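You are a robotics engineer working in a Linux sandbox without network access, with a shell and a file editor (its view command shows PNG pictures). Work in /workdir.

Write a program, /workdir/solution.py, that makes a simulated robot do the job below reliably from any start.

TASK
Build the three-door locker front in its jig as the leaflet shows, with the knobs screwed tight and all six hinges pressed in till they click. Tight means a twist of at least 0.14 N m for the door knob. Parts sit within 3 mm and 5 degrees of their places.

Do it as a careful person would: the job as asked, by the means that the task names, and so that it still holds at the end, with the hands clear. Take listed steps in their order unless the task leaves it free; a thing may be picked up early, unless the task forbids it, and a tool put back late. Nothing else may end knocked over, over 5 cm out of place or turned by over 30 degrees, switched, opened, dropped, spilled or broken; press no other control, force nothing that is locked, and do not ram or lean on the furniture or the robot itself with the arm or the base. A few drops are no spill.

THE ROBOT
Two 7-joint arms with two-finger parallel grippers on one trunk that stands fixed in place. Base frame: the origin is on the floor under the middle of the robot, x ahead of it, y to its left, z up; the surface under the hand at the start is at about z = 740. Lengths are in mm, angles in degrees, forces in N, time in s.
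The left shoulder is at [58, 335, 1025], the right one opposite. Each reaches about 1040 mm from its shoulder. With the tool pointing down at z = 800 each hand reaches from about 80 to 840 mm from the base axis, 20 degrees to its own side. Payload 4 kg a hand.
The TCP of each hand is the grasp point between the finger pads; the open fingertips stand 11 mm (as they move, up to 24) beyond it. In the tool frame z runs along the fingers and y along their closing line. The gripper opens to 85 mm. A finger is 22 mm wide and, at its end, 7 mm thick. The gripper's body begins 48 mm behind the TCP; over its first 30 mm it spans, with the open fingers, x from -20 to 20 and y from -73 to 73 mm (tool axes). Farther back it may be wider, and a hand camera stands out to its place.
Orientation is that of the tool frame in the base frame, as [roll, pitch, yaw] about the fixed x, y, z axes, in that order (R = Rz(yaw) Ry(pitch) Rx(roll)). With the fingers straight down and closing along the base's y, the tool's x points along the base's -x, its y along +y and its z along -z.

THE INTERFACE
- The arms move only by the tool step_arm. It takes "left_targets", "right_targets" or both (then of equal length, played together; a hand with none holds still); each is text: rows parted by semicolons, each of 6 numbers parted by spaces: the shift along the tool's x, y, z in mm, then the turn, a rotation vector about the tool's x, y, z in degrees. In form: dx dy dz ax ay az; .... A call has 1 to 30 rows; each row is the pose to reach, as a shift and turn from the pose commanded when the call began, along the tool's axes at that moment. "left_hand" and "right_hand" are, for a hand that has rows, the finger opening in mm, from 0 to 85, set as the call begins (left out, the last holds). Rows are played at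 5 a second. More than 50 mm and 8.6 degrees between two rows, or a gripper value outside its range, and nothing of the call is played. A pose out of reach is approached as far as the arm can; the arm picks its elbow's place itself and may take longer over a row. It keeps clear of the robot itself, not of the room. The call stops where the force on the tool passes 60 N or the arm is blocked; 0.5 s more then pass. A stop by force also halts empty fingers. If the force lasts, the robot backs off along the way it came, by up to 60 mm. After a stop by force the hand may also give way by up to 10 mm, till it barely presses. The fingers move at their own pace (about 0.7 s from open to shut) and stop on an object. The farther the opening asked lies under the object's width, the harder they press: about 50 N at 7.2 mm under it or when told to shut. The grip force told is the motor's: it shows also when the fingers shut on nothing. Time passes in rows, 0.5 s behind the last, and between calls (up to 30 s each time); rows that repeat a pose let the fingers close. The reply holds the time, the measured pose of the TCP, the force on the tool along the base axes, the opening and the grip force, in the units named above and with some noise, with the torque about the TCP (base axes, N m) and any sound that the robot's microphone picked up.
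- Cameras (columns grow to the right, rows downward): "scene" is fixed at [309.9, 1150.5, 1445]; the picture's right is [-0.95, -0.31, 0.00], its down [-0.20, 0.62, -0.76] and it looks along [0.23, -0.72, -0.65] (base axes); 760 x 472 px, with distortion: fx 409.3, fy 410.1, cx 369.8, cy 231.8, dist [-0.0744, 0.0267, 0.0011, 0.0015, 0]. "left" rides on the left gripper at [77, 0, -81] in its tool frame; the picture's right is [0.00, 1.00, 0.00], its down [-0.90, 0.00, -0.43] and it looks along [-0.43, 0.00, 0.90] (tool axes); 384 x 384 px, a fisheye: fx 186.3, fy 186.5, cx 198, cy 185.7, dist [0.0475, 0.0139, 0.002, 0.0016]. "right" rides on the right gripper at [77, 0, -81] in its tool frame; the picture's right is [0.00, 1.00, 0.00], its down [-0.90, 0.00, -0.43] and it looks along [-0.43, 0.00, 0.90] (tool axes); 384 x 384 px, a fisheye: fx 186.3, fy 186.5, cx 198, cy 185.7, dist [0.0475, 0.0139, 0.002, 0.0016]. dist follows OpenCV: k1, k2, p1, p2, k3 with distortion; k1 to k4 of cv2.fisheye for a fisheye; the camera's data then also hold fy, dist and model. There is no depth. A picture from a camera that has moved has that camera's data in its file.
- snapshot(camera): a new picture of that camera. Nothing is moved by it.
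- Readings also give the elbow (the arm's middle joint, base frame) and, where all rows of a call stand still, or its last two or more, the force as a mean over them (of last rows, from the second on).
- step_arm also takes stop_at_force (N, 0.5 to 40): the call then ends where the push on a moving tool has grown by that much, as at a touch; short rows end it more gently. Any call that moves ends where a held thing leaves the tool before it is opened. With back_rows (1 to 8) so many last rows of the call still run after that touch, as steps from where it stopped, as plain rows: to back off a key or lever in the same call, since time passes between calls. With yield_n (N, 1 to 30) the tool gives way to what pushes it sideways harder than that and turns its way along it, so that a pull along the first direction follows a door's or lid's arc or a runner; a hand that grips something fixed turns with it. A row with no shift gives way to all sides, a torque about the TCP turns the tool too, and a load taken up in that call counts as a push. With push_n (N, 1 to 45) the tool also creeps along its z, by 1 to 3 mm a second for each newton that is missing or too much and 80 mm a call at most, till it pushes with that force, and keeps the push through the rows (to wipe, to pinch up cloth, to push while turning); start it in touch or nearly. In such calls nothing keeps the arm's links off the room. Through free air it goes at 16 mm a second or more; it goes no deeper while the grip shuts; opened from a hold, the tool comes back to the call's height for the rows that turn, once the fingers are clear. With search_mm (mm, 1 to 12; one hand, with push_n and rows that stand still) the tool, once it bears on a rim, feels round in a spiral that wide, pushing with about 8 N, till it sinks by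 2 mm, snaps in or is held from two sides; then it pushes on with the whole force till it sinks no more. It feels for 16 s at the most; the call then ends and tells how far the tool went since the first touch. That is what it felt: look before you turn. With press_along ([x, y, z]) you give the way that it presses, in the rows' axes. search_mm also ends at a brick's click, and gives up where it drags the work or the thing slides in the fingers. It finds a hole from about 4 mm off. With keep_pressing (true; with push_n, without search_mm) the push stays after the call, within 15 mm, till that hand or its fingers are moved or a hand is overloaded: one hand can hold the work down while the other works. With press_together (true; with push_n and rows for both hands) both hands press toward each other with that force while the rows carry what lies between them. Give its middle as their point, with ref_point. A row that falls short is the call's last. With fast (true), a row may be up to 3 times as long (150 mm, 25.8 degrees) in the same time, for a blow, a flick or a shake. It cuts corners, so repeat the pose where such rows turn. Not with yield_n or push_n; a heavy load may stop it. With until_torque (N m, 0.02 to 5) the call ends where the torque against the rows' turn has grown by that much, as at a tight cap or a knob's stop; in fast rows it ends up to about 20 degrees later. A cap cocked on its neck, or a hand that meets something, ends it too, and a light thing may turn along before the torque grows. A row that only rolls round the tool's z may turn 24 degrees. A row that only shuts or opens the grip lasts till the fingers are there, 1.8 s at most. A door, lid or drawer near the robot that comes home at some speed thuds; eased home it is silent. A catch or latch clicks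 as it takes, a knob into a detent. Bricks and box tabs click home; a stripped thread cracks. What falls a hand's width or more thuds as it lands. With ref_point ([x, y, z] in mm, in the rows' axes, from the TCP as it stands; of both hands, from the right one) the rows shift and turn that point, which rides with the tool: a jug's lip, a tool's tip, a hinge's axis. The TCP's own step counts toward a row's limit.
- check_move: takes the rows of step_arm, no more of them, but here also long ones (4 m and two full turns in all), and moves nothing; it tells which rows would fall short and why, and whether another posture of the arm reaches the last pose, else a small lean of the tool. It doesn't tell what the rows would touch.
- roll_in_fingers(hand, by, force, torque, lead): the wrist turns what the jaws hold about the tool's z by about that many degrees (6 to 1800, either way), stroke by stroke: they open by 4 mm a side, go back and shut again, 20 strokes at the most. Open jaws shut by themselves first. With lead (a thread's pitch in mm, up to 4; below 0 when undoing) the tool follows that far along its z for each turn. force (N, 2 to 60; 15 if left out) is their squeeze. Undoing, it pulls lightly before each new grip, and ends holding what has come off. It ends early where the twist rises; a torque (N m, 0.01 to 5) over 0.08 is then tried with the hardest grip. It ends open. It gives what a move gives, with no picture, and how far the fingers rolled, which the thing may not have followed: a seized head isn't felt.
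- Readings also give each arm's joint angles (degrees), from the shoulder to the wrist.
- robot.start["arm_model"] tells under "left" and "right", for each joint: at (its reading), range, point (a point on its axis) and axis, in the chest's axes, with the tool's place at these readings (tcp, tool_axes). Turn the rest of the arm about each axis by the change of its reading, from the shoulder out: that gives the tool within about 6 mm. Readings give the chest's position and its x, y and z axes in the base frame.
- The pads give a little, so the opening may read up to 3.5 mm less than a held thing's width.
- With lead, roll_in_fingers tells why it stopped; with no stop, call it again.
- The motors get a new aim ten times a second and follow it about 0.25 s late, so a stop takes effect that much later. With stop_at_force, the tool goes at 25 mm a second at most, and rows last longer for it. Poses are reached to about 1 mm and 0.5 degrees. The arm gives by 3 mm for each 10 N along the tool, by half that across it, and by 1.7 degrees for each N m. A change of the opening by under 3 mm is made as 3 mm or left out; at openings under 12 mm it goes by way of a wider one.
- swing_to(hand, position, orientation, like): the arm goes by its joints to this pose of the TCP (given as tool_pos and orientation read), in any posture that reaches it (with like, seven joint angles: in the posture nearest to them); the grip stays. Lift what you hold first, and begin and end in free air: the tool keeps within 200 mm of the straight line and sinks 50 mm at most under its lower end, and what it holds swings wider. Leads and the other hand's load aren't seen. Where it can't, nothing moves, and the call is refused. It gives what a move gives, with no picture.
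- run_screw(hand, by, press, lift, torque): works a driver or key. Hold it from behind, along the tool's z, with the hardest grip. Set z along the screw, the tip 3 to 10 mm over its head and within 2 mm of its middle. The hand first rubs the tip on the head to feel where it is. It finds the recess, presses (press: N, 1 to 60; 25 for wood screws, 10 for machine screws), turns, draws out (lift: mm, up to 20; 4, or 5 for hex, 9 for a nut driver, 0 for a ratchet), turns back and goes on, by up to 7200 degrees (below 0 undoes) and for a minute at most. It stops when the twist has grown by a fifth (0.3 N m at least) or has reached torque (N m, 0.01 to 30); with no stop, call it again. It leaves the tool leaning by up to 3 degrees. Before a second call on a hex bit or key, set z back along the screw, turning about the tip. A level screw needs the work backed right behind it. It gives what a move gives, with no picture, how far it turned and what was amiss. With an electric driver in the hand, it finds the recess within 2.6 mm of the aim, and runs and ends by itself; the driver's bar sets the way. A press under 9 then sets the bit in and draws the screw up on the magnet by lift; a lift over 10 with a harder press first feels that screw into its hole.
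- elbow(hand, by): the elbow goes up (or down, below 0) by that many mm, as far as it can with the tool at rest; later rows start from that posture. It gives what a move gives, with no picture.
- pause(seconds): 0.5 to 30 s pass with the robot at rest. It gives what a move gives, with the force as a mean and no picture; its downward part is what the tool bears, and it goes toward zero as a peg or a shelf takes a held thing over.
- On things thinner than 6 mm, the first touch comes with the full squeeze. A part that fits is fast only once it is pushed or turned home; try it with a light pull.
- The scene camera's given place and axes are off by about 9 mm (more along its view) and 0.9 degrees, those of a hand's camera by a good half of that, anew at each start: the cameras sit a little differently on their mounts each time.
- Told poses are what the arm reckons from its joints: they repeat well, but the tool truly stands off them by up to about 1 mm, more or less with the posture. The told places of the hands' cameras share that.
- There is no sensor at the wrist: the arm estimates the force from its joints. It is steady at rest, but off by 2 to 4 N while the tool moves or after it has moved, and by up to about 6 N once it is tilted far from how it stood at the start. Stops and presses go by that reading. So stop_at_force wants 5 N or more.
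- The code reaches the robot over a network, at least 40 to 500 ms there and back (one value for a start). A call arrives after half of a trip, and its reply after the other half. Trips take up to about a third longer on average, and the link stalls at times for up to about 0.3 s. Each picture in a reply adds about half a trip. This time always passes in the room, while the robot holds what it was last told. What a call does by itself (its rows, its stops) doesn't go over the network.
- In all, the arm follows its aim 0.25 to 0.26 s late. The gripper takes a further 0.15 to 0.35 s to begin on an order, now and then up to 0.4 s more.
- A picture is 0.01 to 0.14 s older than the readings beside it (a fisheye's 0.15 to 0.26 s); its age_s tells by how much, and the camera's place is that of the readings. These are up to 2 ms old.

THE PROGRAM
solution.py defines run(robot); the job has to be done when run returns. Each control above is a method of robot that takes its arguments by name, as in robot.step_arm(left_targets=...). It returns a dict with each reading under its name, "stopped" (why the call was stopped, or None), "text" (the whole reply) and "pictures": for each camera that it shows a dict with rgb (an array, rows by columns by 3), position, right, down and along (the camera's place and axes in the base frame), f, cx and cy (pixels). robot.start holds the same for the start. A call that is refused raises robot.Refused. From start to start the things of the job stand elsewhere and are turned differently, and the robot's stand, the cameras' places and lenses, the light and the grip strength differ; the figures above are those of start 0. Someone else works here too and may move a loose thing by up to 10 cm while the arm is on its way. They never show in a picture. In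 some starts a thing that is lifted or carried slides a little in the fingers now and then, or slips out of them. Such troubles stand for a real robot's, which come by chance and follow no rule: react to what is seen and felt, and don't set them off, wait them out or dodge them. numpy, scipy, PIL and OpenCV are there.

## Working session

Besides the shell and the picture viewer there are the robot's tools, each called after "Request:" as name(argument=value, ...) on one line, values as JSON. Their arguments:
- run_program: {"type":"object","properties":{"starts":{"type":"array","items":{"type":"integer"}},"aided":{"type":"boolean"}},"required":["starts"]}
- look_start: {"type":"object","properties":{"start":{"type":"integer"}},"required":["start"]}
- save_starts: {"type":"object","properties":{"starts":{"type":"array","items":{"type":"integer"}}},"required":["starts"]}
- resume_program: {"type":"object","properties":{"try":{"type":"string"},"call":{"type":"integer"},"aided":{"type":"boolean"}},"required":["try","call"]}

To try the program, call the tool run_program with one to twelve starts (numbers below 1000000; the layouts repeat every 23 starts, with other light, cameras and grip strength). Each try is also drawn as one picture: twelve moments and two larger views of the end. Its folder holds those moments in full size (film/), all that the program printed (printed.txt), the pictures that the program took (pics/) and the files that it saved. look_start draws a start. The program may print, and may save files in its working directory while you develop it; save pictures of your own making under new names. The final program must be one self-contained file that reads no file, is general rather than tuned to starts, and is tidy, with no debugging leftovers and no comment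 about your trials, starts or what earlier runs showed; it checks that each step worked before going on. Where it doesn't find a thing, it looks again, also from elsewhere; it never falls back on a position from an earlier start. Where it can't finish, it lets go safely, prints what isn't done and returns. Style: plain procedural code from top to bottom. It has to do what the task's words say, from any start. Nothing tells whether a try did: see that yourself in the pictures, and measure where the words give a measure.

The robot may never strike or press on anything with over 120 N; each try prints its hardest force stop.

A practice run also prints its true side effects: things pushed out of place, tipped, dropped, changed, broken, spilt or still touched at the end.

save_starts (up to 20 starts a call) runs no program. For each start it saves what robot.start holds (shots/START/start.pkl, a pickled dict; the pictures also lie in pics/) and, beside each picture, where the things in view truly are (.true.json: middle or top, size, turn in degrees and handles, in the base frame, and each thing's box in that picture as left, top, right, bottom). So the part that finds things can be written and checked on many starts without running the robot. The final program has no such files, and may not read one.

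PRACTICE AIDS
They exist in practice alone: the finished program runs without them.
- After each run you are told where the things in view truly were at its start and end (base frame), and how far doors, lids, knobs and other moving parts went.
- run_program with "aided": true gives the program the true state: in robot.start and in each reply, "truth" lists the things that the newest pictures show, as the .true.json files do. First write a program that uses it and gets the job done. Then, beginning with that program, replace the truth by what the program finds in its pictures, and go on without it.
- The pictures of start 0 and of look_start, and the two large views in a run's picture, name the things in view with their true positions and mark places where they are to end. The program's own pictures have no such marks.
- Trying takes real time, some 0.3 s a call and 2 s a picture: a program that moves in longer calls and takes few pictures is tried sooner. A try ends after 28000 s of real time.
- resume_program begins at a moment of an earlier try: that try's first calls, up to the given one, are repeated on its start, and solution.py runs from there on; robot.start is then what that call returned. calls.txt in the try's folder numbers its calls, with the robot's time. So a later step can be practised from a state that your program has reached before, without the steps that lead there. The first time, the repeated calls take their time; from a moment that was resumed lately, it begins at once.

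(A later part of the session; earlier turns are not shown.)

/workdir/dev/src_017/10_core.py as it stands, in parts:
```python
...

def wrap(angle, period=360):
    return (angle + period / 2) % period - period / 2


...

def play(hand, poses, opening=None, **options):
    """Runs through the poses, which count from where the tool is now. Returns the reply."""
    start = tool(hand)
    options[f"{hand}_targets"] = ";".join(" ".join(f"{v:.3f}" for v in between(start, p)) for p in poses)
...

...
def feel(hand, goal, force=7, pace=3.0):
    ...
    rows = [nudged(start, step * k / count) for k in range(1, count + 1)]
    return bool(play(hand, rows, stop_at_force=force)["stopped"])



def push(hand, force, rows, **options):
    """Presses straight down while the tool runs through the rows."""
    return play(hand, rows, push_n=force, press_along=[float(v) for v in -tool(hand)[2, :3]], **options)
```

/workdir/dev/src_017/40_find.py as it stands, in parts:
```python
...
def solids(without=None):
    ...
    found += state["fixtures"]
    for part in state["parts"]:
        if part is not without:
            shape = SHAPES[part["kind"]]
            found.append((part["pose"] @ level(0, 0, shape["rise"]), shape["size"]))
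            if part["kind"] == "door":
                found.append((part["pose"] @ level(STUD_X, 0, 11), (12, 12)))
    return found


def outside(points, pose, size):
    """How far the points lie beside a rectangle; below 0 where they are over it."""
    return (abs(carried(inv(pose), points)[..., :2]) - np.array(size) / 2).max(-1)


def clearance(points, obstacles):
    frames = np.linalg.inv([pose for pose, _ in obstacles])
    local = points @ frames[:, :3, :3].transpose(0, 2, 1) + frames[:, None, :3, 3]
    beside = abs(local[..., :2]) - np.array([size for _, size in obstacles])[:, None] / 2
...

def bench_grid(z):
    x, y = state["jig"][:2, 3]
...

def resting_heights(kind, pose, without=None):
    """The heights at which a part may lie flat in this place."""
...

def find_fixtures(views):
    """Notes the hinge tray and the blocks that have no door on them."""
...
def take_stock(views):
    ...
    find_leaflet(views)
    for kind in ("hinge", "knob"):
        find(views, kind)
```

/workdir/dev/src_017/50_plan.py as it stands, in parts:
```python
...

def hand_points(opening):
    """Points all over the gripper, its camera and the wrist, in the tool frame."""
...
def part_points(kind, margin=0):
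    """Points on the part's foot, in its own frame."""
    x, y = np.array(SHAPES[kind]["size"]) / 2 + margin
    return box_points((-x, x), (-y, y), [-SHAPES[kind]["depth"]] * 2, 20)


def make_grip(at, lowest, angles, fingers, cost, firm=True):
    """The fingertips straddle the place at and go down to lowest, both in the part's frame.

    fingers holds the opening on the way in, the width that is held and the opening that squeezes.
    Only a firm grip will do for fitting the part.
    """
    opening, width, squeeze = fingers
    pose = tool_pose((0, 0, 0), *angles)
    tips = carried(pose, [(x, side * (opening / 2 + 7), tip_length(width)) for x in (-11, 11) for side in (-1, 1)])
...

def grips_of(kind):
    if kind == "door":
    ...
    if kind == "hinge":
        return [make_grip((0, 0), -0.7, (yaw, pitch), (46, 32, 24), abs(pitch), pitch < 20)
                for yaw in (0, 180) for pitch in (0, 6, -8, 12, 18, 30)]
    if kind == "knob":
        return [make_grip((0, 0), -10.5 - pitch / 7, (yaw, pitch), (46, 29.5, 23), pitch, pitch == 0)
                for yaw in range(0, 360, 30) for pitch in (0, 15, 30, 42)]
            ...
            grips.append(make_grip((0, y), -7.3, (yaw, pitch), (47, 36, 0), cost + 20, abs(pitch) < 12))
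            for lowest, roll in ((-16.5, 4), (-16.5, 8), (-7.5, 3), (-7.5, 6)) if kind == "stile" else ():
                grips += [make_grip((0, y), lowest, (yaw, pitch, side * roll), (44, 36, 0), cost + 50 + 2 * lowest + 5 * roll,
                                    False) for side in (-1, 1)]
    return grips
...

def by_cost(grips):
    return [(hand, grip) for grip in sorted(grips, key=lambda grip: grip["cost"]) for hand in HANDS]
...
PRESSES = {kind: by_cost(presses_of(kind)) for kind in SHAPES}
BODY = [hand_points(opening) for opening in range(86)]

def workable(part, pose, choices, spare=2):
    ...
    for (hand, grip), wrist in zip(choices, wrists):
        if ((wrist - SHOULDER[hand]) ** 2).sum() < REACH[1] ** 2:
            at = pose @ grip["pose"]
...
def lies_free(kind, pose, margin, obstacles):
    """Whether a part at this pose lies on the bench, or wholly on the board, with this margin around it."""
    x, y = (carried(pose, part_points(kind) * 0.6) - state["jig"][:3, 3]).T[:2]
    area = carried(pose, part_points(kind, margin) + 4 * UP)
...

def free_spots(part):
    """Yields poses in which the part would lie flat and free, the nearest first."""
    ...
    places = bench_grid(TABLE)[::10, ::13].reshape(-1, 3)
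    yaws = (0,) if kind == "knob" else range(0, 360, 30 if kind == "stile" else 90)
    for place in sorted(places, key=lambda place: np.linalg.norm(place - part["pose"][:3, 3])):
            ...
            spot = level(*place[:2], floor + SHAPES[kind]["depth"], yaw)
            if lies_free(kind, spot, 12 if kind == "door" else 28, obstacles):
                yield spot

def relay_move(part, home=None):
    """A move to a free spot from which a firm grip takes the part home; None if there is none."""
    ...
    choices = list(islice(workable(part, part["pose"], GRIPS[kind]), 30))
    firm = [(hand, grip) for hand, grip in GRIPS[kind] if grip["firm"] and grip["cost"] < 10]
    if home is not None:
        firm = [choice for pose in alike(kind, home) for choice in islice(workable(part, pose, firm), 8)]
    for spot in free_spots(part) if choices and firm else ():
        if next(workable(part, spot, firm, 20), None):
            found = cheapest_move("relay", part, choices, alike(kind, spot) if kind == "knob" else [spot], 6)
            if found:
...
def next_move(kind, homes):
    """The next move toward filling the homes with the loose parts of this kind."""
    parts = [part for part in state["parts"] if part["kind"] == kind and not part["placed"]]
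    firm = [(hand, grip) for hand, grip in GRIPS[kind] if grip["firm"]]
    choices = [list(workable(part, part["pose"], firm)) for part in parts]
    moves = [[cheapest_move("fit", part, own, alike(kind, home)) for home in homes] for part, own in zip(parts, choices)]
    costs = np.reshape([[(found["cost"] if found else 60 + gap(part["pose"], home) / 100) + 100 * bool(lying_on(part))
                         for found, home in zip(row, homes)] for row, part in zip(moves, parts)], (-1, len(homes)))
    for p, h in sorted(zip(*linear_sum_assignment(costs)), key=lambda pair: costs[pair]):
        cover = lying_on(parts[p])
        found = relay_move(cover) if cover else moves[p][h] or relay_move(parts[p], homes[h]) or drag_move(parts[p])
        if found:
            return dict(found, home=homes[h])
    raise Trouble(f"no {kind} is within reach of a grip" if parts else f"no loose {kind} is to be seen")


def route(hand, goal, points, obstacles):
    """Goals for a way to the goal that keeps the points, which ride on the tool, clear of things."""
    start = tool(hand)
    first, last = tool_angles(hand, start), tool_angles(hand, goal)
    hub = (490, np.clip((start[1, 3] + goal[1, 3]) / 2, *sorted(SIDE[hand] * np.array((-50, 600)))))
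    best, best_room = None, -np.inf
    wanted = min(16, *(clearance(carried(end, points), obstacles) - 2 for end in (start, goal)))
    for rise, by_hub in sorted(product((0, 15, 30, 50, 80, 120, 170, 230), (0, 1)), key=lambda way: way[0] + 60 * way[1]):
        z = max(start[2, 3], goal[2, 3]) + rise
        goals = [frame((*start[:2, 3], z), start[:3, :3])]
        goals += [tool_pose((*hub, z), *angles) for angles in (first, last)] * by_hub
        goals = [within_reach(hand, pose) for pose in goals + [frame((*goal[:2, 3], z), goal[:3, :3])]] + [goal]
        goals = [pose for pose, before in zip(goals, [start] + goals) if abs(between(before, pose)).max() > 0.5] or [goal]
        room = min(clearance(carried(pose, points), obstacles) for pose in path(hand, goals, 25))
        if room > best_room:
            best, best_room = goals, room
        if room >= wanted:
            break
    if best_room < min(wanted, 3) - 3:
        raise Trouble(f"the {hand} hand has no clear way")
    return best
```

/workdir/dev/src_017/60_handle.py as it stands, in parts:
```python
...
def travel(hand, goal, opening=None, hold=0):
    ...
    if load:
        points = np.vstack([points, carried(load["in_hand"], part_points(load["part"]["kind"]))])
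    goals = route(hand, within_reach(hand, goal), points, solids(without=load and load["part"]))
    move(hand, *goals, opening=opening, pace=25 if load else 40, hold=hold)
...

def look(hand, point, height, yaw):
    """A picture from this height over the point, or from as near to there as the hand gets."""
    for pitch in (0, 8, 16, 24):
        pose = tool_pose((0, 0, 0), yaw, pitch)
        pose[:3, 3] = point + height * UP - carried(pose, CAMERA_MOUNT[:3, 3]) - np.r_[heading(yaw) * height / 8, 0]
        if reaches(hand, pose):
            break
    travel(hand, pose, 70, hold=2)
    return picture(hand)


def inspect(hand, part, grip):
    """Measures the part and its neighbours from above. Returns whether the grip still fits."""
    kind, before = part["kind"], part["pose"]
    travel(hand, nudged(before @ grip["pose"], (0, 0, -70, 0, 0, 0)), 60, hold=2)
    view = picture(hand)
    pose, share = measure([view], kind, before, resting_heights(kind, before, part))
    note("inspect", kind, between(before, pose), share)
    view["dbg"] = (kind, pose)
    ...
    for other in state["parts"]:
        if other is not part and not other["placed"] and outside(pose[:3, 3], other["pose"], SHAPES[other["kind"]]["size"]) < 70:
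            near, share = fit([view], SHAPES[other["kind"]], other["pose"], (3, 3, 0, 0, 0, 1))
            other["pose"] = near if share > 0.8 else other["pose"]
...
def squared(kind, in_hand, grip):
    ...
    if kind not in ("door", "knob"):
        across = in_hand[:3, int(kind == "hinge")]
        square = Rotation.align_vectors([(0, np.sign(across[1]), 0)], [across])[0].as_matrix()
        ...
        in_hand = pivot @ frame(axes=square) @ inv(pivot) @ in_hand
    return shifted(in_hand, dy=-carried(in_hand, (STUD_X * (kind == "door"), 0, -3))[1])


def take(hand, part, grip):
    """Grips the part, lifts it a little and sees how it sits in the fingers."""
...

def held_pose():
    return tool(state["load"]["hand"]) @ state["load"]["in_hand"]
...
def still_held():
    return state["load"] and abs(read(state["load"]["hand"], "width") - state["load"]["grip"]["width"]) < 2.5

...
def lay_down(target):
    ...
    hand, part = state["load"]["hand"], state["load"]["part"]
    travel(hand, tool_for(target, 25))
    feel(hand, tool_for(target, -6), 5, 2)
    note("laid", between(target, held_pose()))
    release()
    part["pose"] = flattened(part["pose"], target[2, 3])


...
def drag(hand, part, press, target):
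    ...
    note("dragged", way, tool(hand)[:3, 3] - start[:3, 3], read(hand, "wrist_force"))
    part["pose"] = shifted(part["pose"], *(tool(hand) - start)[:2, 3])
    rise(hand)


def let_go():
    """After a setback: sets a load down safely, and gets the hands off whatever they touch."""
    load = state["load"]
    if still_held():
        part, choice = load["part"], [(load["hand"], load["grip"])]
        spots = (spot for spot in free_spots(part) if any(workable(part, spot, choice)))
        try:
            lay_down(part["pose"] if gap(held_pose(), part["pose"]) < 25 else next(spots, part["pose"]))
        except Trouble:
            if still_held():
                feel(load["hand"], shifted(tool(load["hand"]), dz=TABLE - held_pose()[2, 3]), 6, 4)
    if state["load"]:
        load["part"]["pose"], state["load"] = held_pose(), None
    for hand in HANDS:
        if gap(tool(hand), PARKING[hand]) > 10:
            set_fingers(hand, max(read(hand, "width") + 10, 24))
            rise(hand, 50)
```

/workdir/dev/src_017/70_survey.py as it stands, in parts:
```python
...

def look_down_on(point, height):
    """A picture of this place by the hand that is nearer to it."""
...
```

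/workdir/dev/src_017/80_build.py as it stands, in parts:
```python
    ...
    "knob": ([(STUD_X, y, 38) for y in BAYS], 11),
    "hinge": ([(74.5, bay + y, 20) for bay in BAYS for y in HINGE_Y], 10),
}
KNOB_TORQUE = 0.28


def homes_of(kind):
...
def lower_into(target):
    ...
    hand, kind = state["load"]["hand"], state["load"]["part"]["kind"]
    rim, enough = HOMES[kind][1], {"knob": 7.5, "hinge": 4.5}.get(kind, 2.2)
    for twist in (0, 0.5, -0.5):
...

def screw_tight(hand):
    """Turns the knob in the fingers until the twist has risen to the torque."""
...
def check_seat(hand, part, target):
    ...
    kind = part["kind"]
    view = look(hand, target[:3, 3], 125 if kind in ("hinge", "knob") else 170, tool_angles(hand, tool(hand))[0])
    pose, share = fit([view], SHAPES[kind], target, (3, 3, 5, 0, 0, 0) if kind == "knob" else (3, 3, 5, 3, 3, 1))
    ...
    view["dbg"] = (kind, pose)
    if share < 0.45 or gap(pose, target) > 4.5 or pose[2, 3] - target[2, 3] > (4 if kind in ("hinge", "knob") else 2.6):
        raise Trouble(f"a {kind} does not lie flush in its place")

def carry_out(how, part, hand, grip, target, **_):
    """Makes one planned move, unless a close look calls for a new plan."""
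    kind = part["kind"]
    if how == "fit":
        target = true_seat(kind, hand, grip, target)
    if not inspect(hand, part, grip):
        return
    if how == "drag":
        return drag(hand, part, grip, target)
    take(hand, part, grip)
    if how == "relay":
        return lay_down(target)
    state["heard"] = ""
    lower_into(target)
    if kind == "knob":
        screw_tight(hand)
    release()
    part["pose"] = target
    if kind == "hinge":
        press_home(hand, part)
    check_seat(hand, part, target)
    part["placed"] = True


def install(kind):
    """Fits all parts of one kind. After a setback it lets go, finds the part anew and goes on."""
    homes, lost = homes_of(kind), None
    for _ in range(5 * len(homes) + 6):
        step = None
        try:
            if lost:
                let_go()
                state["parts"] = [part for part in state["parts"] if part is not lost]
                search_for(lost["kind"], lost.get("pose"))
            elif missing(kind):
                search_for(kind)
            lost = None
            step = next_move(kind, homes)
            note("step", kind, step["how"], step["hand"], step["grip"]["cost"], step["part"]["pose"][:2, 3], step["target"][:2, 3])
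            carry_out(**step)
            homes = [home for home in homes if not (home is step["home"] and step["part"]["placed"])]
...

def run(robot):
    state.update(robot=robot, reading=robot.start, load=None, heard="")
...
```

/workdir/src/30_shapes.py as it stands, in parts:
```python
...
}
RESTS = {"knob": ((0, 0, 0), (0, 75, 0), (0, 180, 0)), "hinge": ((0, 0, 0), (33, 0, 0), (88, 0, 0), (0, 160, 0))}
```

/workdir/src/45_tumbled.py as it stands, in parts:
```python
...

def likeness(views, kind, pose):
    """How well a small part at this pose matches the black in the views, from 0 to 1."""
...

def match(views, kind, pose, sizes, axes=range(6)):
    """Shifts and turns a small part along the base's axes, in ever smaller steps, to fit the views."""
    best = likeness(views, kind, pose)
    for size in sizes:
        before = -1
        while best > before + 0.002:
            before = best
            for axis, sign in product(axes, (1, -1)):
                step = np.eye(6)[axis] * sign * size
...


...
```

```bash
cd /workdir; python3 - <<'E'
def edit(f, *pairs):
    s=open(f).read()
    for a,b in pairs:
        assert s.count(a)==1,(f,a,s.count(a))
        s=s.replace(a,b)
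    open(f,'w').write(s)
def cut(f,a,b,new):
    s=open(f).read(); i=s.index(a); j=s.index(b,i) if b else len(s); open(f,'w').write(s[:i]+new+s[j:])

edit('src/10_core.py',('["stopped"])\n\n\n\ndef push','["stopped"])\n\n\ndef push'),('**options)\n\n# ---' if False else 'for v in -tool(hand)[2, :3]], **options)\n','for v in -tool(hand)[2, :3]], **options)\n\n'))

edit('src/40_find.py',
('''    for part in state["parts"]:
        if part is not without:
            shape = SHAPES[part["kind"]]
            found.append((part["pose"] @ level(0, 0, shape["rise"]), shape["size"]))
            if part["kind"] == "door":
                found.append((part["pose"] @ level(STUD_X, 0, 11), (12, 12)))
    return found
''','''    for part in state["parts"]:
        if part is not without:
            shape = SHAPES[part["kind"]]
            top = (part["pose"] @ level(0, 0, shape["rise"]), shape["size"])
            found.append((frame(part["pose"][:3, 3] + 20 * UP), (46, 46)) if tumbled(part) else top)
            if part["kind"] == "door":
                found.append((part["pose"] @ level(STUD_X, 0, 11), (12, 12)))
    return found


def tumbled(part):
    return part["kind"] in PIECES and tilt_of(part["pose"]) > 8


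def loose(kind):
    return [part for part in state["parts"] if part["kind"] == kind and not part["placed"]]
'''))
cut('src/40_find.py','def resting_heights','def find_fixtures','''def floor_under(pose, without=None):
    return max(top[2, 3] for top, size in solids(without)
               if top[2, 3] < FRAME_TOP + 5 and tilt_of(top) < 10 and outside(pose[:3, 3], top, size) < 0)


def resting_heights(kind, pose, without=None):
    """The heights at which a part may lie flat here: a door also on a block, a hinge only in holes."""
    floor = floor_under(pose, without)
    heights = [floor + (2 if kind == "hinge" else SHAPES[kind]["depth"])]
    return [BLOCK_TOP + 18] * (kind == "door" and floor == TABLE) + heights


def uncovered(kind, pose):
    """The shape with only so much of its outline as no leaning door lies over."""
    outline = SHAPES[kind]["outline"]
    for door in loose("door") if kind != "door" else ():
        if tilt_of(door["pose"]) > 2:
            outline = outline[outside(carried(pose, outline[:, :3]), door["pose"], SHAPES["door"]["size"]) > 6]
    return dict(SHAPES[kind], outline=outline)


def measure(views, kind, pose, heights):
    """Fits a part that lies flat at one of the heights, or else a wooden one that leans on something."""
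    shape, best, best_share = uncovered(kind, pose), pose, -1.0
    for z in heights:
        for spans in ((6, 3, 2, 1.5), (14, 7, 3.5, 2, 1.5)):
            flat, share = fit(views, shape, flattened(pose, z), (8, 8, 0, 0, 0, 4 * (kind != "knob")), spans)
            if share > best_share + (0.15 if z != heights[0] else 0):
                best, best_share = flat, share
            if best_share > 0.8:
                return best, best_share
    if kind not in PIECES:
        leaning, share = fit(views, shape, pose, (10, 10, 15, 8, 8, 4), (12, 7, 3.5, 2, 1.5))
        if share > max(best_share + 0.15, 0.7) and (tilt_of(leaning) > 3.5 or abs(leaning[2, 3] - best[2, 3]) > 4):
            return leaning, share
    return best, best_share


def recognise(views, kind, rough):
    """Fits a part near a rough pose, whichever way round it lies."""
    guesses = [level(0, 0, 0, yaw) for yaw in {"door": (0, 90, 180, 270), "drilled rail": (0, 180)}.get(kind, (0,))]
    guesses += [level(0, y, 0) for y in (-20, 20) if kind == "stile"]
    return best_of(measure(views, kind, rough @ guess, resting_heights(kind, rough)) for guess in guesses)


def missing(kind):
    return SHAPES[kind]["count"] - sum(part["kind"] == kind for part in state["parts"])


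def add_part(kind, pose):
    if missing(kind) and all(gap(pose, part["pose"]) > 18 for part in state["parts"] if part["kind"] == kind):
        state["parts"].append({"kind": kind, "pose": pose, "placed": False, "lost": False})


def candidates(views, kind):
    """Rough poses and scores of patches that have a part's colour and size and are no known part."""
    shape = SHAPES[kind]
    points = bench_grid(BLOCK_TOP + 18 if kind == "door" else TABLE + 18)
    known = [part for part in state["parts"] if SHAPES[part["kind"]]["colour"] == shape["colour"]]
    image = top_view(without_parts(views, known), [shape["colour"]], points)
    leaflet = carried(inv(state["leaflet"]), points)
    image[(leaflet[..., 0] > 0) & (abs(leaflet[..., 1]) < 215 + leaflet[..., 0] * (kind in PIECES) / 4)] = 0
    yaws = np.arange(-90, 90, min(1000 / shape["size"][1], 15))
    return find_rectangles(image, points, shape["size"], yaws, missing(kind) + 2, 0.3)


def find(views, kind):
    """Notes the missing parts of this kind that the views show beyond doubt."""
    found = []
    for rough, score in candidates(views, kind) if missing(kind) else ():
        pose, share = rough, 0
        for view in steepest(views, rough)[:3]:
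            if share < 0.8:
                pose, share = best_of([(pose, share), recognise([view], kind, rough)])
        found.append((pose, (2 * share + score) / 3))
    for pose, share in sorted(found, key=lambda result: -result[1]):
        note("found", kind, pose[:3, 3], yaw_of(pose), tilt_of(pose), share) if missing(kind) else None
        if share > 0.72:
            add_part(kind, pose)


''')
edit('src/40_find.py',('''    for kind in ("hinge", "knob"):
        find''','''    for kind in ("stile", "hinge", "knob"):
        find'''),
('''def bench_grid(z):''','''def box_of(kind, margin=0, step=20):
    """Points on the part's foot and top, in its own frame."""
    shape = SHAPES[kind]
    x, y = np.array(shape["size"]) / 2 + margin
    return np.vstack([box_points((-x, x), (-y, y), (z, z), step) for z in (-shape["depth"], shape["rise"])])


def without_parts(views, parts):
    """The views with these parts masked."""
    pieces = [carried(part["pose"] @ level(0, y, 0), box_points(*[(-v, v) for v in half], 40))
              for part in parts for y, half in slices(part["kind"])]
    return [dict(view, hidden=view["hidden"] + pieces) for view in views]


def bench_grid(z):''' if False else '''def without_small_parts(views):
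    """The views with the known knobs and hinges masked."""
    pieces = [carried(part["pose"], points) for part in state["parts"] for points, _ in PIECES.get(part["kind"], ())]
    return [dict(view, hidden=view["hidden"] + pieces) for view in views]


def bench_grid(z):'''),
('''    known = [part for part in state["parts"] if SHAPES[part["kind"]]["colour"] == shape["colour"]]
    image = top_view(without_parts(views, known), [shape["colour"]], points)
''','''    image = top_view(without_small_parts(views), [shape["colour"]], points)
    for part in state["parts"]:
        if SHAPES[part["kind"]]["colour"] == shape["colour"] and (part["placed"] or tilt_of(part["pose"]) < 3):
            image[outside(points, part["pose"], SHAPES[part["kind"]]["size"]) < 4] = 0
'''.replace(' and (part["placed"] or tilt_of(part["pose"]) < 3)',' != "black"')))
edit('src/10_core.py',('''def wrap(angle, period=360):''','''def best_of(results):
    """Of pairs of a pose and its score, the one with the highest score."""
    return max(results, key=lambda result: result[1])


def wrap(angle, period=360):'''))

cut('src/45_tumbled.py','def match(',None,'''def match(views, kind, pose, sizes, axes=range(6)):
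    """Shifts and turns a small part along the base's axes, in ever smaller steps, to fit the views."""
    best = likeness(views, kind, pose)
    for size in sizes:
        before = -1
        while best > before + 0.002:
            before = best
            for axis, sign in product(axes, (1, -1)):
                step = np.eye(6)[axis] * sign * size
                trial = frame(pose[:3, 3] + step[:3], turn(4 * step[3:]) @ pose[:3, :3])
                trial[2, 3] += max(TABLE - lowest(kind, trial), 0)
                pose, best = best_of([(pose, best), (trial, likeness(views, kind, trial))])
    return pose, best


def match_any_rest(views, kind, rough):
    """Fits a small part to views of several sides: at rest on a level face in any way, or else leaning."""
    place = match(views, kind, rough, (8, 4, 2), (0, 1, 2))[0]
    floor, results = floor_under(place), []
    for rest in RESTS[kind]:
        yaws = (0,) if kind == "knob" and rest[1] % 180 == 0 else range(0, 360, 30)
        poses = [set_on(kind, frame(place[:3, 3], turn((0, 0, yaw)) @ turn(rest)), floor) for yaw in yaws]
        if kind == "hinge" and not any(rest):
            poses = [shifted(pose, dz=-9) for pose in poses if floor > TABLE]
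        tried = sorted((match(views, kind, pose, (4,), (0, 1)) for pose in poses), key=lambda result: -result[1])
        results += [match(views, kind, pose, (2, 1, 0.5), (0, 1, 5)) for pose, _ in tried[:3]]
    results.sort(key=lambda result: -result[1])
    leaning, share = best_of(match(views, kind, pose, (2, 1, 0.5)) for pose, _ in results[:4])
    return best_of([results[0], (leaning, share - 0.06)])
''')
edit('src/45_tumbled.py',('''def likeness(''','''def set_on(kind, pose, floor):
    return shifted(pose, dz=floor - lowest(kind, pose))


def likeness('''))
E
sed -i 's/V=load(.018_start0.); ims=\[\]/V=load("018_start0"); ims=[]; state["parts"]=[p for p in state["parts"] if p["placed"]]/; s/    col=\[\]/    print("   as other: %.2f"%match_any_rest(vs,"knob" if kind=="hinge" else "hinge",level(*p))[1]); col=[]/' dev/t2.py; python3 dev/t2.py
```

```text
knob (393, 65, 753) [392.5  66.  746. ] tilt 180 axes z [-0.  0. -1.] low 740.0 s 0.90 0.5s
   as other: 0.62
knob (556, 141, 780) [556.5 142.  787. ] tilt 0 axes z [0. 0. 1.] low 767.0 s 0.80 0.6s
   as other: 0.61
knob (284, -109, 753) [ 279.   -110.    758.42] tilt 59 axes z [-0.86 -0.03  0.51] low 740.0 s 0.74 0.5s
   as other: 0.57
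hinge (321, 79, 749) [321.    78.5  750.58] tilt 33 axes z [0.   0.54 0.84] low 740.0 s 0.85 1.2s
   as other: 0.68
hinge (552, -113, 750) [ 552.5  -112.    747.76] tilt 160 axes z [-0.34  0.   -0.94] low 740.0 s 0.81 1.4s
   as other: 0.67
hinge (385, 5, 749) [367.    -5.   747.76] tilt 160 axes z [-0.34  0.   -0.94] low 740.0 s 0.88 1.3s
   as other: 0.68
hinge (399, -156, 755) [ 399. -156.  756.] tilt 0 axes z [0. 0. 1.] low 745.0 s 0.85 1.5s
   as other: 0.65
```

```bash
cd /workdir; cat > dev/ed.py <<'E'
def edit(f, *pairs):
    s=open(f).read()
    for a,b in pairs:
        assert s.count(a)==1,(f,a,s.count(a))
        s=s.replace(a,b)
    open(f,'w').write(s)
def cut(f,a,b,new):
    s=open(f).read(); i=s.index(a); j=s.index(b,i) if b else len(s); open(f,'w').write(s[:i]+new+s[j:])
E
python3 - <<'E'
exec(open('dev/ed.py').read())
edit('src/30_shapes.py',('(0, 75, 0)','(0, 72, 0)'))
edit('src/50_plan.py',
('''    """Points on the part's foot, in its own frame."""
    x, y = np.array(SHAPES[kind]["size"]) / 2 + margin
    return box_points((-x, x), (-y, y), [-SHAPES[kind]["depth"]] * 2, 20)
''','''    """Points on the part's foot, in its own frame."""
    x, y = np.array(SHAPES[kind]["size"]) / 2 + margin
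    return box_points((-x, x), (-y, y), [-SHAPES[kind]["depth"]] * 2, 20)


def grip_at(pose, fingers, cost, firm):
    """fingers holds the opening on the way in, the width that is held and the opening that squeezes.

    The pose is the tool's in the part's frame. Only a firm grip will do for fitting the part.
    """
    return dict(zip(("opening", "width", "squeeze"), fingers), pose=pose, cost=cost, firm=firm,
                wrist=carried(pose, (0, 0, -WRIST_TO_TCP)))
'''))
cut('src/50_plan.py','def make_grip','def grips_of','''def make_grip(at, depth, angles, fingers, cost, firm=True):
    """The fingertips straddle the place at and go down to the depth, both in the part's frame."""
    pose = tool_pose((0, 0, 0), *angles)
    tips = carried(pose, [(x, side * (fingers[0] / 2 + 7), tip_length(fingers[1])) for x in (-11, 11) for side in (-1, 1)])
    pose[:3, 3] = np.r_[at - tips[:, :2].mean(0), depth - tips[:, 2].min()]
    return grip_at(pose, fingers, cost, firm)


''')
edit('src/50_plan.py',
('''        return [make_grip((0, 0), -0.7, (yaw, pitch), (46, 32, 24), abs(pitch), pitch < 20)
                for yaw in (0, 180) for pitch in (0, 6, -8, 12, 18, 30)]
''','''        return ([make_grip((0, 0), -0.7, (yaw, pitch), BY_KNUCKLE, abs(pitch), pitch < 20)
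                 for yaw in (0, 180) for pitch in (0, 6, -8, 12, 18, 30)]
                + [make_grip((0, y), -3.5, (yaw, pitch), BY_LEAVES, 4 + abs(pitch))
                   for yaw in (90, 270) for y in (-3, 3) for pitch in (0, 8, -8, 15, -15)])
'''),
('(yaw, pitch), (46, 29.5, 23), pitch','(yaw, pitch), BY_HEAD, pitch'),
('''def hand_points(opening):''','''BY_HEAD, BY_KNUCKLE, BY_LEAVES = (46, 29.5, 23), (46, 32, 24), (55, 42, 34)


def hand_points(opening):'''),
('''            for lowest, roll in ((-16.5, 4), (-16.5, 8), (-7.5, 3), (-7.5, 6)) if kind == "stile" else ():
                grips += [make_grip((0, y), lowest, (yaw, pitch, side * roll), (44, 36, 0), cost + 50 + 2 * lowest + 5 * roll,
''','''            for depth, roll in ((-16.5, 4), (-16.5, 8), (-7.5, 3), (-7.5, 6)) if kind == "stile" else ():
                grips += [make_grip((0, y), depth, (yaw, pitch, side * roll), (44, 36, 0), cost + 50 + 2 * depth + 5 * roll,
'''),
('''def by_cost(grips):''','''def turning_grips_of(kind):
    """Grips on a small part from all around, with its middle in the pads' ends or corners."""
    lines = [(yaw, BY_HEAD) for yaw in range(0, 360, 30)]
    if kind == "hinge":
        lines = [(0, BY_KNUCKLE), (180, BY_KNUCKLE), (90, BY_LEAVES), (270, BY_LEAVES)]
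    return [grip_at(tool_pose((0, 0, -1 if fingers == BY_LEAVES else 1.5), yaw, pitch)
                    @ level(aside, 0, deep - tip_length(fingers[1])), fingers, 2 * abs(aside) - 3 * deep, False)
            for (yaw, fingers), pitch in product(lines, range(-180, 180, 10))
            for aside, deep in ((0, 8), (0, 4), (5, 5), (-5, 5), (7, 3.5), (-7, 3.5), (8.5, 2.5), (-8.5, 2.5))]


def by_cost(grips):'''),
('''BODY = [''','''TURNING_GRIPS = {kind: by_cost(turning_grips_of(kind)) for kind in PIECES}
BODY = ['''),
('''        if ((wrist - SHOULDER[hand]) ** 2).sum() < REACH[1] ** 2:''','''        if wrist[2] > TABLE + 120 and ((wrist - SHOULDER[hand]) ** 2).sum() < REACH[1] ** 2:'''),
('''carried(pose, part_points(kind) * 0.6)''','''carried(pose, part_points(kind, margin) * 0.6)'''),
('''def free_spots(part):''','''def free_spots(part, margin=28):'''),
('''    yaws = (0,) if kind == "knob" else range(0, 360, 30 if kind == "stile" else 90)''','''    yaws = (0,) if kind == "knob" else range(0, 360, 30 if kind in ("stile", "hinge") else 90)'''),
('''12 if kind == "door" else 28, obstacles''','''12 if kind == "door" else margin, obstacles'''),
('''    firm = [(hand, grip) for hand, grip in GRIPS[kind] if grip["firm"] and grip["cost"] < 10]
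    if home is not None:
        firm = [choice for pose in alike(kind, home) for choice in islice(workable(part, pose, firm), 8)]
    for spot in free_spots(part) if choices and firm else ():
        if next(workable(part, spot, firm, 20), None):
''','''    firm = [(hand, grip) for hand, grip in GRIPS[kind] if grip["firm"] and grip["cost"] < 13]
    if home is not None:
        firm = [choice for pose in alike(kind, home) for choice in islice(workable(part, pose, firm), 24)]
    for spot in free_spots(part) if choices and firm else ():
        if all(any(workable(part, pose, firm, 20)) for pose in landings(kind, spot)):
'''),
('''def relay_move(''','''def landings(kind, spot):
    """The poses in which a part may come to rest when it is let go upright; a hinge tips off its pegs."""
    return [nudged(spot, (0, 0, 0, side * 33, 0, 0)) for side in (-1, 1)] if kind == "hinge" else [spot]


def turn_move(part):
    """A move that sets a tumbled part down as near to upright as the hand can; None if there is none."""
    kind, options = part["kind"], []
    for hand, grip in workable(part, part["pose"], TURNING_GRIPS[kind]) if tumbled(part) else ():
        slant = 180 - tilt_of(part["pose"] @ grip["pose"])
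        for pitch in range(-40, 61, 10):
            tilt = tilt_of(tool_pose((0, 0, 0), 0, pitch) @ inv(grip["pose"]))
            if tilt < (85 if tilt_of(part["pose"]) > 120 else 40 if kind == "hinge" else 1):
                options.append((max(tilt, 65) + (slant + abs(pitch)) / 4 + grip["cost"] / 3, hand, grip, pitch))
    spots = (spot for spot in free_spots(part, 55) if yaw_of(spot) == 0)
    spots = list(islice((spot for spot in spots if len(list(workable(part, spot, GRIPS[kind][:2], 40)))), 4)) if options else []
    for _, hand, grip, pitch in sorted(options, key=lambda option: option[0])[:150]:
        for spot in spots:
            poses = [tool_pose((0, 0, 0), yaw, pitch) @ inv(grip["pose"]) for yaw in range(0, 360, 30)]
            targets = [set_on(kind, frame(spot[:3, 3], pose[:3, :3]), floor_under(spot, part)) for pose in poses]
            found = cheapest_move("relay", part, [(hand, grip)], targets, 40)
            if found:
                return found
    return None


def relay_move('''),
('''    parts = [part for part in state["parts"] if part["kind"] == kind and not part["placed"]]
    firm''','''    parts = loose(kind)
    firm'''),
('''+ 100 * bool(lying_on(part))
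                         for found''','''+ 100 * bool(lying_on(part))
                         - 200 * (gap(part["pose"], home) < 5) for found'''),
('''        found = relay_move(cover) if cover else moves[p][h] or relay_move(parts[p], homes[h]) or drag_move(parts[p])
        if found:
            return dict(found, home=homes[h])
    raise Trouble(f"no {kind} is within reach of a grip" if parts else f"no loose {kind} is to be seen")
''','''        if cover:
            found = relay_move(cover)
        else:
            found = moves[p][h] or turn_move(parts[p]) or relay_move(parts[p], homes[h]) or drag_move(parts[p])
        if found:
            return dict(found, home=homes[h])
    raise Trouble(f"no {kind} is within reach of a grip")
'''))
cut('src/50_plan.py','def route(',None,'''def route(hand, goal, points, obstacles):
    """Goals for a way to the goal that keeps the points, which ride on the tool, clear of things."""
    start = tool(hand)
    first, last = tool_angles(hand, start), tool_angles(hand, goal)
    hub = (490, np.clip((start[1, 3] + goal[1, 3]) / 2, *sorted(SIDE[hand] * np.array((-50, 600)))))
    detours = ([], [(start[:2, 3], first[:1]), (goal[:2, 3], last[:1])], [(hub, first), (hub, last)])
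    best, best_room = None, -np.inf
    wanted = min(16, *(clearance(carried(end, points), obstacles) - 2 for end in (start, goal)))
    for rise, detour in sorted(product((0, 15, 30, 50, 80, 120, 170, 230), range(3)), key=lambda way: way[0] + 35 * way[1]):
        z = max(start[2, 3], goal[2, 3]) + rise
        goals = [tool_pose((*place, z), *angles) for place, angles in detours[detour]]
        goals = [frame((*start[:2, 3], z), start[:3, :3]), *goals, frame((*goal[:2, 3], z), goal[:3, :3])]
        goals = [within_reach(hand, pose) for pose in goals] + [goal]
        goals = [pose for pose, before in zip(goals, [start] + goals) if abs(between(before, pose)).max() > 0.5] or [goal]
        poses = path(hand, goals, 25)
        room = min(clearance(carried(pose, points), obstacles) for pose in poses)
        if min(wrist_bend(hand, pose) for pose in poses) < min(3, wrist_bend(hand, start) - 1):
            room = min(room, wanted - 0.5, 3)
        if room > best_room:
            best, best_room = goals, room
        if room >= wanted:
            break
    if best_room < min(wanted, 3) - 3:
        raise Trouble(f"the {hand} hand has no clear way")
    return best
''')

edit('src/60_handle.py',
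('''        points = np.vstack([points, carried(load["in_hand"], part_points(load["part"]["kind"]))])
''','''        kind = load["part"]["kind"]
        body = [piece for piece, _ in PIECES[kind]] if kind in PIECES else [part_points(kind)]
        points = np.vstack([points, carried(load["in_hand"], np.vstack(body))])
'''),
('''    pose, share = measure([view], kind, before, resting_heights(kind, before, part))
''','''    if tumbled(part):
        pose, share = match(without_small_parts([view], but=part), kind, before, (4, 2, 1, 0.5), (0, 1, 5))
    else:
        pose, share = measure([view], kind, before, resting_heights(kind, before, part))
'''),
('''        if other is not part and not other["placed"] and outside(pose[:3, 3], other["pose"], SHAPES[other["kind"]]["size"]) < 70:
''','''        beside = outside(pose[:3, 3], other["pose"], SHAPES[other["kind"]]["size"]) < 70
        if beside and other is not part and not other["placed"] and not tumbled(other):
'''),
('''        across = in_hand[:3, int(kind == "hinge")]''','''        across = in_hand[:3, np.argmax(abs(in_hand[1, :2]))]'''),
('''carried(in_hand, (STUD_X * (kind == "door"), 0, -3))''','''carried(in_hand, (STUD_X * (kind == "door"), 0, 0 if kind in PIECES else -3))'''),
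)
cut('src/60_handle.py','def look(','def inspect(','''def look(hand, point, height, yaw):
    """A picture from this height over the point, or from as near to there as the hand gets."""
    poses = []
    for pitch in (0, 8, -12, 16, 24, -24):
        pose = tool_pose((0, 0, 0), yaw, pitch)
        pose[:3, 3] = point + height * UP - carried(pose, CAMERA_MOUNT[:3, 3]) - np.r_[heading(yaw) * height / 8, 0]
        reached = within_reach(hand, pose)
        poses.append((reached, 1000 * reaches(hand, reached) - round(gap(pose, reached))))
    pose = best_of(poses)[0]
    while pose[2, 3] < 1060 and clearance(carried(pose, BODY[85]), solids()) < 8:
        pose = within_reach(hand, shifted(pose, dz=15))
    travel(hand, pose, 70, hold=2)
    return picture(hand)


''')
cut('src/60_handle.py','def take(','def held_pose(','''def grasp(hand, part, grip):
    """Closes the fingers on the part."""
    kind, at = part["kind"], part["pose"] @ grip["pose"]
    move(hand, within_reach(hand, at @ level(0, 0, -26)), opening=grip["opening"], pace=15, hold=1)
    if feel(hand, at) and np.linalg.norm(between(tool(hand), at)[:3]) > 2:
        raise Trouble(f"the fingers met something at a {kind}")
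    width = set_fingers(hand, grip["squeeze"])
    note("take", kind, between(at, tool(hand)), width)
    if not -2.5 < width - grip["width"] < 3:
        raise Trouble(f"the fingers missed a {kind}")
    state["load"] = dict(hand=hand, part=part, grip=grip, in_hand=squared(kind, inv(tool(hand)) @ part["pose"], grip))


def lift():
    """Lifts the load a little and sees how a large one sits in the fingers."""
    hand, part = state["load"]["hand"], state["load"]["part"]
    kind = part["kind"]
    if feel(hand, within_reach(hand, shifted(tool(hand), dz=30)), 14, 6) or not still_held():
        raise Trouble(f"a {kind} did not come up with the fingers")
    if kind == "door" and part["pose"][2, 3] > BLOCK_TOP + 14 and outside(part["pose"][:3, 3], state["jig"], JIG["size"]) > 0:
        state["fixtures"].append((part["pose"] @ level(0, 0, -18), (100, 100)))
    if kind not in PIECES:
        check_load()


''')
edit('src/60_handle.py',
('''["grip"]["width"]) < 2.5''','''["grip"]["width"]) < 3'''),
('''    part["pose"] = flattened(part["pose"], target[2, 3])
''','''    part["lost"] = part["kind"] == "hinge" or tumbled(part) or state["load_tumbled"]
''' if False else '''    part.update(pose=flattened(part["pose"], target[2, 3]), lost=unsteady)
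'''),
('''    travel(hand, tool_for(target, 25))
''','''    unsteady = part["kind"] == "hinge" or tumbled(part)
    travel(hand, tool_for(target, 25))
'''),
('''    part["pose"] = shifted(part["pose"], *(tool(hand) - start)[:2, 3])
''','''    part.update(pose=shifted(part["pose"], *(tool(hand) - start)[:2, 3]), lost=True)
'''))
cut('src/60_handle.py','def let_go(',None,'''def let_go():
    """After a setback: sets a load down safely, and gets the hands off whatever they touch."""
    load = state["load"]
    if still_held() and gap(held_pose(), load["part"]["pose"]) + abs(held_pose() - load["part"]["pose"])[2, 3] > 6:
        part, choice = load["part"], [(load["hand"], load["grip"])]
        spots = (spot for spot in free_spots(part) if any(workable(part, spot, choice)))
        try:
            lay_down(part["pose"] if gap(held_pose(), part["pose"]) < 25 else next(spots, part["pose"]))
        except Trouble:
            if still_held():
                feel(load["hand"], shifted(tool(load["hand"]), dz=TABLE - held_pose()[2, 3]), 6, 4)
    if state["load"]:
        load["part"]["pose"], state["load"] = held_pose(), None
    for hand in HANDS:
        if tool(hand)[2, 3] < 850:
            set_fingers(hand, max(read(hand, "width") + 10, 24))
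            rise(hand, 50)
        unwind(hand)


def unwind(hand):
    """Brings an arm whose wrist or elbow has flipped over back into its usual posture."""
    joints = read(hand, "joint angles")
    if joints[5] < 0 or max(abs(joints[[2, 4]])) > 95:
        play(hand, [shifted(tool(hand), dz=max(1030 - tool(hand)[2, 3], 0) * k / 8) for k in range(1, 9)])
        order("swing_to", hand=hand, position=[450, SIDE[hand] * 335, 1080], orientation=[180, 0, 0], like=[0, 20, 0, 85, 0, 75, 0])
''')
edit('src/40_find.py',('''def without_small_parts(views):
    """The views with the known knobs and hinges masked."""
    pieces = [carried(part["pose"], points) for part in state["parts"] for points, _ in PIECES.get(part["kind"], ())]
''','''def without_small_parts(views, but=None):
    """The views with the known knobs and hinges masked."""
    pieces = [carried(part["pose"], points) for part in state["parts"] if part is not but
              for points, _ in PIECES.get(part["kind"], ())]
'''))
cut('src/70_survey.py','def look_down_on(',None,'''def look_down_on(point, height, asides=((0, 0),)):
    """Pictures of this place by the hand that is nearer to it, from over it or from aside."""
    hand = min(HANDS, key=lambda name: np.linalg.norm(point - SHOULDER[name]))
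    x, y, _ = point - SHOULDER[hand]
    yaw = 180 + np.degrees(np.arctan2(y, x))
    return [look(hand, point + turn((0, 0, yaw)) @ (*aside, 0) * height, height, yaw) for aside in asides]


def examine(kind, rough):
    """The pose of a part and how well it fits, from close pictures of three sides."""
    views = look_down_on(rough[:3, 3], 135 if kind in PIECES else 200, ((-0.25, 0.7), (0.15, 0), (-0.25, -0.7)))
    if kind in PIECES:
        pose, share = match_any_rest(without_small_parts(views), kind, rough)
        if kind == "hinge" and share > 0.7 and 8 < tilt_of(pose) < 50:
            edged, agreement = fit(views, SHAPES[kind], pose, (2, 2, 2, 4, 4, 4), (3, 2, 1.5))
            note("edged", between(pose, edged), agreement)
            pose = edged if agreement > 0.8 else pose
    else:
        near = [pose for pose, _ in candidates(views, kind) if gap(pose, rough) < 60]
        pose, share = best_of(recognise(views, kind, guess) for guess in near[:1] + [rough])
    views[1]["dbg"] = (kind, pose)
    note("examined", kind, rough[:2, 3], pose[:3, 3], tilt_of(pose), share)
    return pose, share


def find_among(views, kind):
    """Examines what may be a missing part in the views. Returns whether one was found."""
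    before = missing(kind)
    for rough, _ in candidates(views, kind):
        if missing(kind) == before:
            pose, share = examine(kind, rough)
            if share > 0.7:
                add_part(kind, pose)
    return missing(kind) < before


def search_for(kind, last_seen=None):
    """Looks for a missing part: where it was last, from high up, and then closely all over the bench."""
    if last_seen is not None and find_among(look_down_on(np.r_[last_seen[:2, 3], TABLE], 270), kind):
        return
    if not find_among(survey("right") + survey("left"), kind):
        places = [(x, y * np.sign(x), 0) for x in (-170, 20, 200) for y in (-520, -260, 0, 260, 520)]
        find_among([view for place in carried(state["jig"], places) for view in look_down_on(place, 250)], kind)


def find_lost_parts():
    for lost in [part for part in state["parts"] if part["lost"]]:
        state["parts"] = [part for part in state["parts"] if part is not lost]
        search_for(lost["kind"], lost["pose"])
''')
edit('src/80_build.py',
('''bay + y, 20) for bay in BAYS for y in HINGE_Y], 10)''','''bay + y, 22.5) for bay in BAYS for y in HINGE_Y], 7.5)'''),
('''{"knob": 7.5, "hinge": 4.5}.get(kind, 2.2)''','''7.5 if kind == "knob" else 2.2'''),
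('''def screw_tight(''','''def square_up(target):
    """Turns a hinge that is in its holes about the peg in the rail, which draws the door into line."""
    hand, now = state["load"]["hand"], held_pose()
    peg = frame(now[:3, 3] + 11.5 * state["jig"][:3, 0])
    askew = wrap(yaw_of(target) - yaw_of(state["jig"]), 180)
    note("askew", askew, wrap(yaw_of(now) - yaw_of(state["jig"]), 180))
    if abs(askew) > 1.2:
        move(hand, peg @ level(0, 0, 0, -1.2 * askew) @ inv(peg) @ tool(hand), pace=5, hold=1)


def screw_tight('''),
('''    view = look(hand, target[:3, 3], 125 if kind in ("hinge", "knob") else 170, tool_angles(hand, tool(hand))[0])''',
 '''    view = look(hand, target[:3, 3], 125 if kind in PIECES else 170, tool_angles(hand, tool(hand))[0])'''),
('''(4 if kind in ("hinge", "knob") else 2.6)''','''(4 if kind in PIECES else 2.6)'''))
cut('src/80_build.py','def carry_out(','def run(','''def carry_out(how, part, hand, grip, target, **_):
    """Makes one planned move, unless a close look calls for a new plan."""
    kind = part["kind"]
    on_stud = kind == "knob" and how == "fit" and gap(part["pose"], target) < 5
    if how == "fit" and not on_stud:
        target = true_seat(kind, hand, grip, target)
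    if not inspect(hand, part, grip):
        return
    if how == "drag":
        return drag(hand, part, grip, target)
    grasp(hand, part, grip)
    if how == "relay":
        lift()
        return lay_down(target)
    state["heard"] = ""
    if not on_stud:
        lift()
        lower_into(target)
    if kind == "knob":
        part["pose"] = held_pose()
        screw_tight(hand)
    if kind == "hinge":
        square_up(target)
    release()
    part["pose"] = target
    if kind == "hinge":
        press_home(hand, part)
        part["pose"] = shifted(target, dz=-2.5)
        check_seat(hand, part, part["pose"])
    else:
        check_seat(hand, part, target)
    part["placed"] = True


def install(kind):
    """Fits all parts of one kind. After a setback it lets go, finds the part anew and goes on."""
    homes, patience, upset = homes_of(kind), PATIENCE, False
    while homes:
        step, patience = None, patience - 1
        if patience < 0:
            raise Trouble(f"{len(homes)} of the {SHAPES[kind]['count']} {kind}s could not be fitted")
        try:
            if upset:
                let_go()
                upset = False
            find_lost_parts()
            if not loose(kind):
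                search_for(kind)
            if not loose(kind):
                patience -= 4
                raise Trouble(f"no loose {kind} is to be seen")
            step = next_move(kind, homes)
            note("step", kind, step["how"], step["hand"], step["grip"]["cost"], step["part"]["pose"][:2, 3], step["target"][:2, 3], tilt_of(step["target"]))
            carry_out(**step)
            if step["part"]["placed"]:
                homes, patience = [home for home in homes if home is not step["home"]], PATIENCE
            mark(f"{kind}{len(homes)}")
        except Trouble as trouble:
            print(f"Setback: {trouble}.")
            note("SETBACK", trouble)
            for part in [step["part"]] if step else [] if upset else loose(kind):
                part["lost"] = True
            upset = True


''')
edit('src/80_build.py',('''KNOB_TORQUE = 0.28
''','''KNOB_TORQUE = 0.28
PATIENCE = 14                           # moves and setbacks that one part may take
'''))
E
cat > dev/t5.py <<'E'
exec(open('/workdir/dev/L.py').read())
import time
V=load('018_start0'); state['parts']=[p for p in state['parts'] if p['placed']]
for p in state['parts']: p['lost']=False
base=list(state['parts'])
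for kind,rest,n in (('knob',(0,180,0),1),('knob',(0,72,0),4),('hinge',(0,160,0),4),('hinge',(33,0,0),4),('hinge',(88,0,0),2)):
  for xy in ((393,65),(690,200),(530,-120),(350,335),(600,300)):
    o=f'{kind} {rest} {xy}:'; t=time.time()
    for yaw in np.arange(n)*85+10:
        pose=frame((*xy,760),turn((0,0,yaw))@turn(rest)); state['parts']=list(base); pose=set_on(kind,pose,floor_under(pose)); part=dict(kind=kind,pose=pose,placed=False,lost=False); state['parts'].append(part)
        try:
            m=next_move(kind,homes_of(kind)[1:2]); a=tool_angles(m['hand'],pose@m['grip']['pose']); b=tool_angles(m['hand'],m['target']@m['grip']['pose'])
            o+=f" | {m['how'][0]}{m['hand'][0].upper()} c{m['grip']['cost']:.0f} w{m['grip']['width']:.0f} p{a[1]:.0f}>{b[1]:.0f} t{tilt_of(m['target']):.0f}"
        except Trouble: o+=' | FAIL'
    print(o,f'{(time.time()-t)/n:.0f}s')
E
python3 dev/t5.py
```

```text
knob (0, 180, 0) (393, 65): | rR c10 w30 p70>-40 t70 1s
knob (0, 180, 0) (690, 200): | FAIL 0s
knob (0, 180, 0) (530, -120): | FAIL 1s
knob (0, 180, 0) (350, 335): | rL c10 w30 p70>-40 t70 1s
knob (0, 180, 0) (600, 300): | rR c10 w30 p70>-40 t70 1s
knob (0, 72, 0) (393, 65): | rR c-24 w30 p-12>60 t0 | rR c-12 w30 p-12>60 t0 | rR c-24 w30 p-12>60 t0 | rR c-12 w30 p-12>60 t0 1s
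knob (0, 72, 0) (690, 200): | FAIL | FAIL | rR c-24 w30 p32>-40 t0 | FAIL 0s
knob (0, 72, 0) (530, -120): | rR c-12 w30 p-12>60 t0 | rR c-24 w30 p-12>60 t0 | rR c-12 w30 p-12>60 t0 | rR c-24 w30 p-12>60 t0 1s
knob (0, 72, 0) (350, 335): | rL c42 w30 p-30>42 t0 | rL c-24 w30 p32>-40 t0 | rR c-24 w30 p-12>60 t0 | rL c-24 w30 p32>-40 t0 1s
knob (0, 72, 0) (600, 300): | rL c42 w30 p-30>42 t0 | rL c-24 w30 p32>-40 t0 | rR c-24 w30 p42>-30 t0 | rL c-24 w30 p32>-40 t0 1s
hinge (0, 160, 0) (393, 65): | rL c4 w32 p50>-40 t70 | FAIL | rR c4 w32 p-40>60 t60 | FAIL 1s
hinge (0, 160, 0) (690, 200): | FAIL | FAIL | rR c4 w32 p-30>60 t70 | FAIL 1s
hinge (0, 160, 0) (530, -120): | FAIL | rR c4 w32 p50>-40 t70 | FAIL | rR c4 w32 p50>-40 t70 1s
hinge (0, 160, 0) (350, 335): | FAIL | rL c4 w32 p60>-40 t60 | rR c4 w32 p-30>60 t70 | rL c4 w32 p60>-40 t60 3s
hinge (0, 160, 0) (600, 300): | FAIL | rL c4 w32 p60>-40 t60 | rR c4 w32 p60>-40 t60 | rL c4 w32 p60>-40 t60 3s
hinge (33, 0, 0) (393, 65): | fL c19 w42 p-18>15 t0 | fL c4 w42 p-33>0 t0 | fL c19 w42 p18>-15 t0 | fR c12 w42 p41>8 t0 0s
hinge (33, 0, 0) (690, 200): | FAIL | rL c-5 w42 p-3>-10 t40 | FAIL | fL c12 w42 p25>-8 t0 1s
hinge (33, 0, 0) (530, -120): | fR c12 w42 p41>8 t0 | fR c19 w42 p-18>15 t0 | fL c4 w42 p33>0 t0 | fL c19 w42 p18>-15 t0 0s
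hinge (33, 0, 0) (350, 335): | fL c4 w42 p-33>0 t0 | fL c4 w42 p-33>0 t0 | fL c4 w42 p-33>0 t0 | fR c12 w42 p-25>8 t0 0s
hinge (33, 0, 0) (600, 300): | fL c4 w42 p-33>0 t0 | fL c12 w42 p-25>8 t0 | fL c4 w42 p33>0 t0 | fL c19 w42 p18>-15 t0 0s
hinge (88, 0, 0) (393, 65): | rR c-12 w42 p-18>30 t40 | rL c-24 w42 p38>-10 t40 3s
hinge (88, 0, 0) (690, 200): | FAIL | FAIL 2s
hinge (88, 0, 0) (530, -120): | rR c-24 w42 p38>-10 t40 | rR c-12 w42 p-18>30 t40 3s
hinge (88, 0, 0) (350, 335): | rR c-24 w42 p-38>10 t40 | rL c10 w42 p-38>10 t40 3s
hinge (88, 0, 0) (600, 300): | fR c19 w42 p73>-15 t0 | FAIL 2s
```

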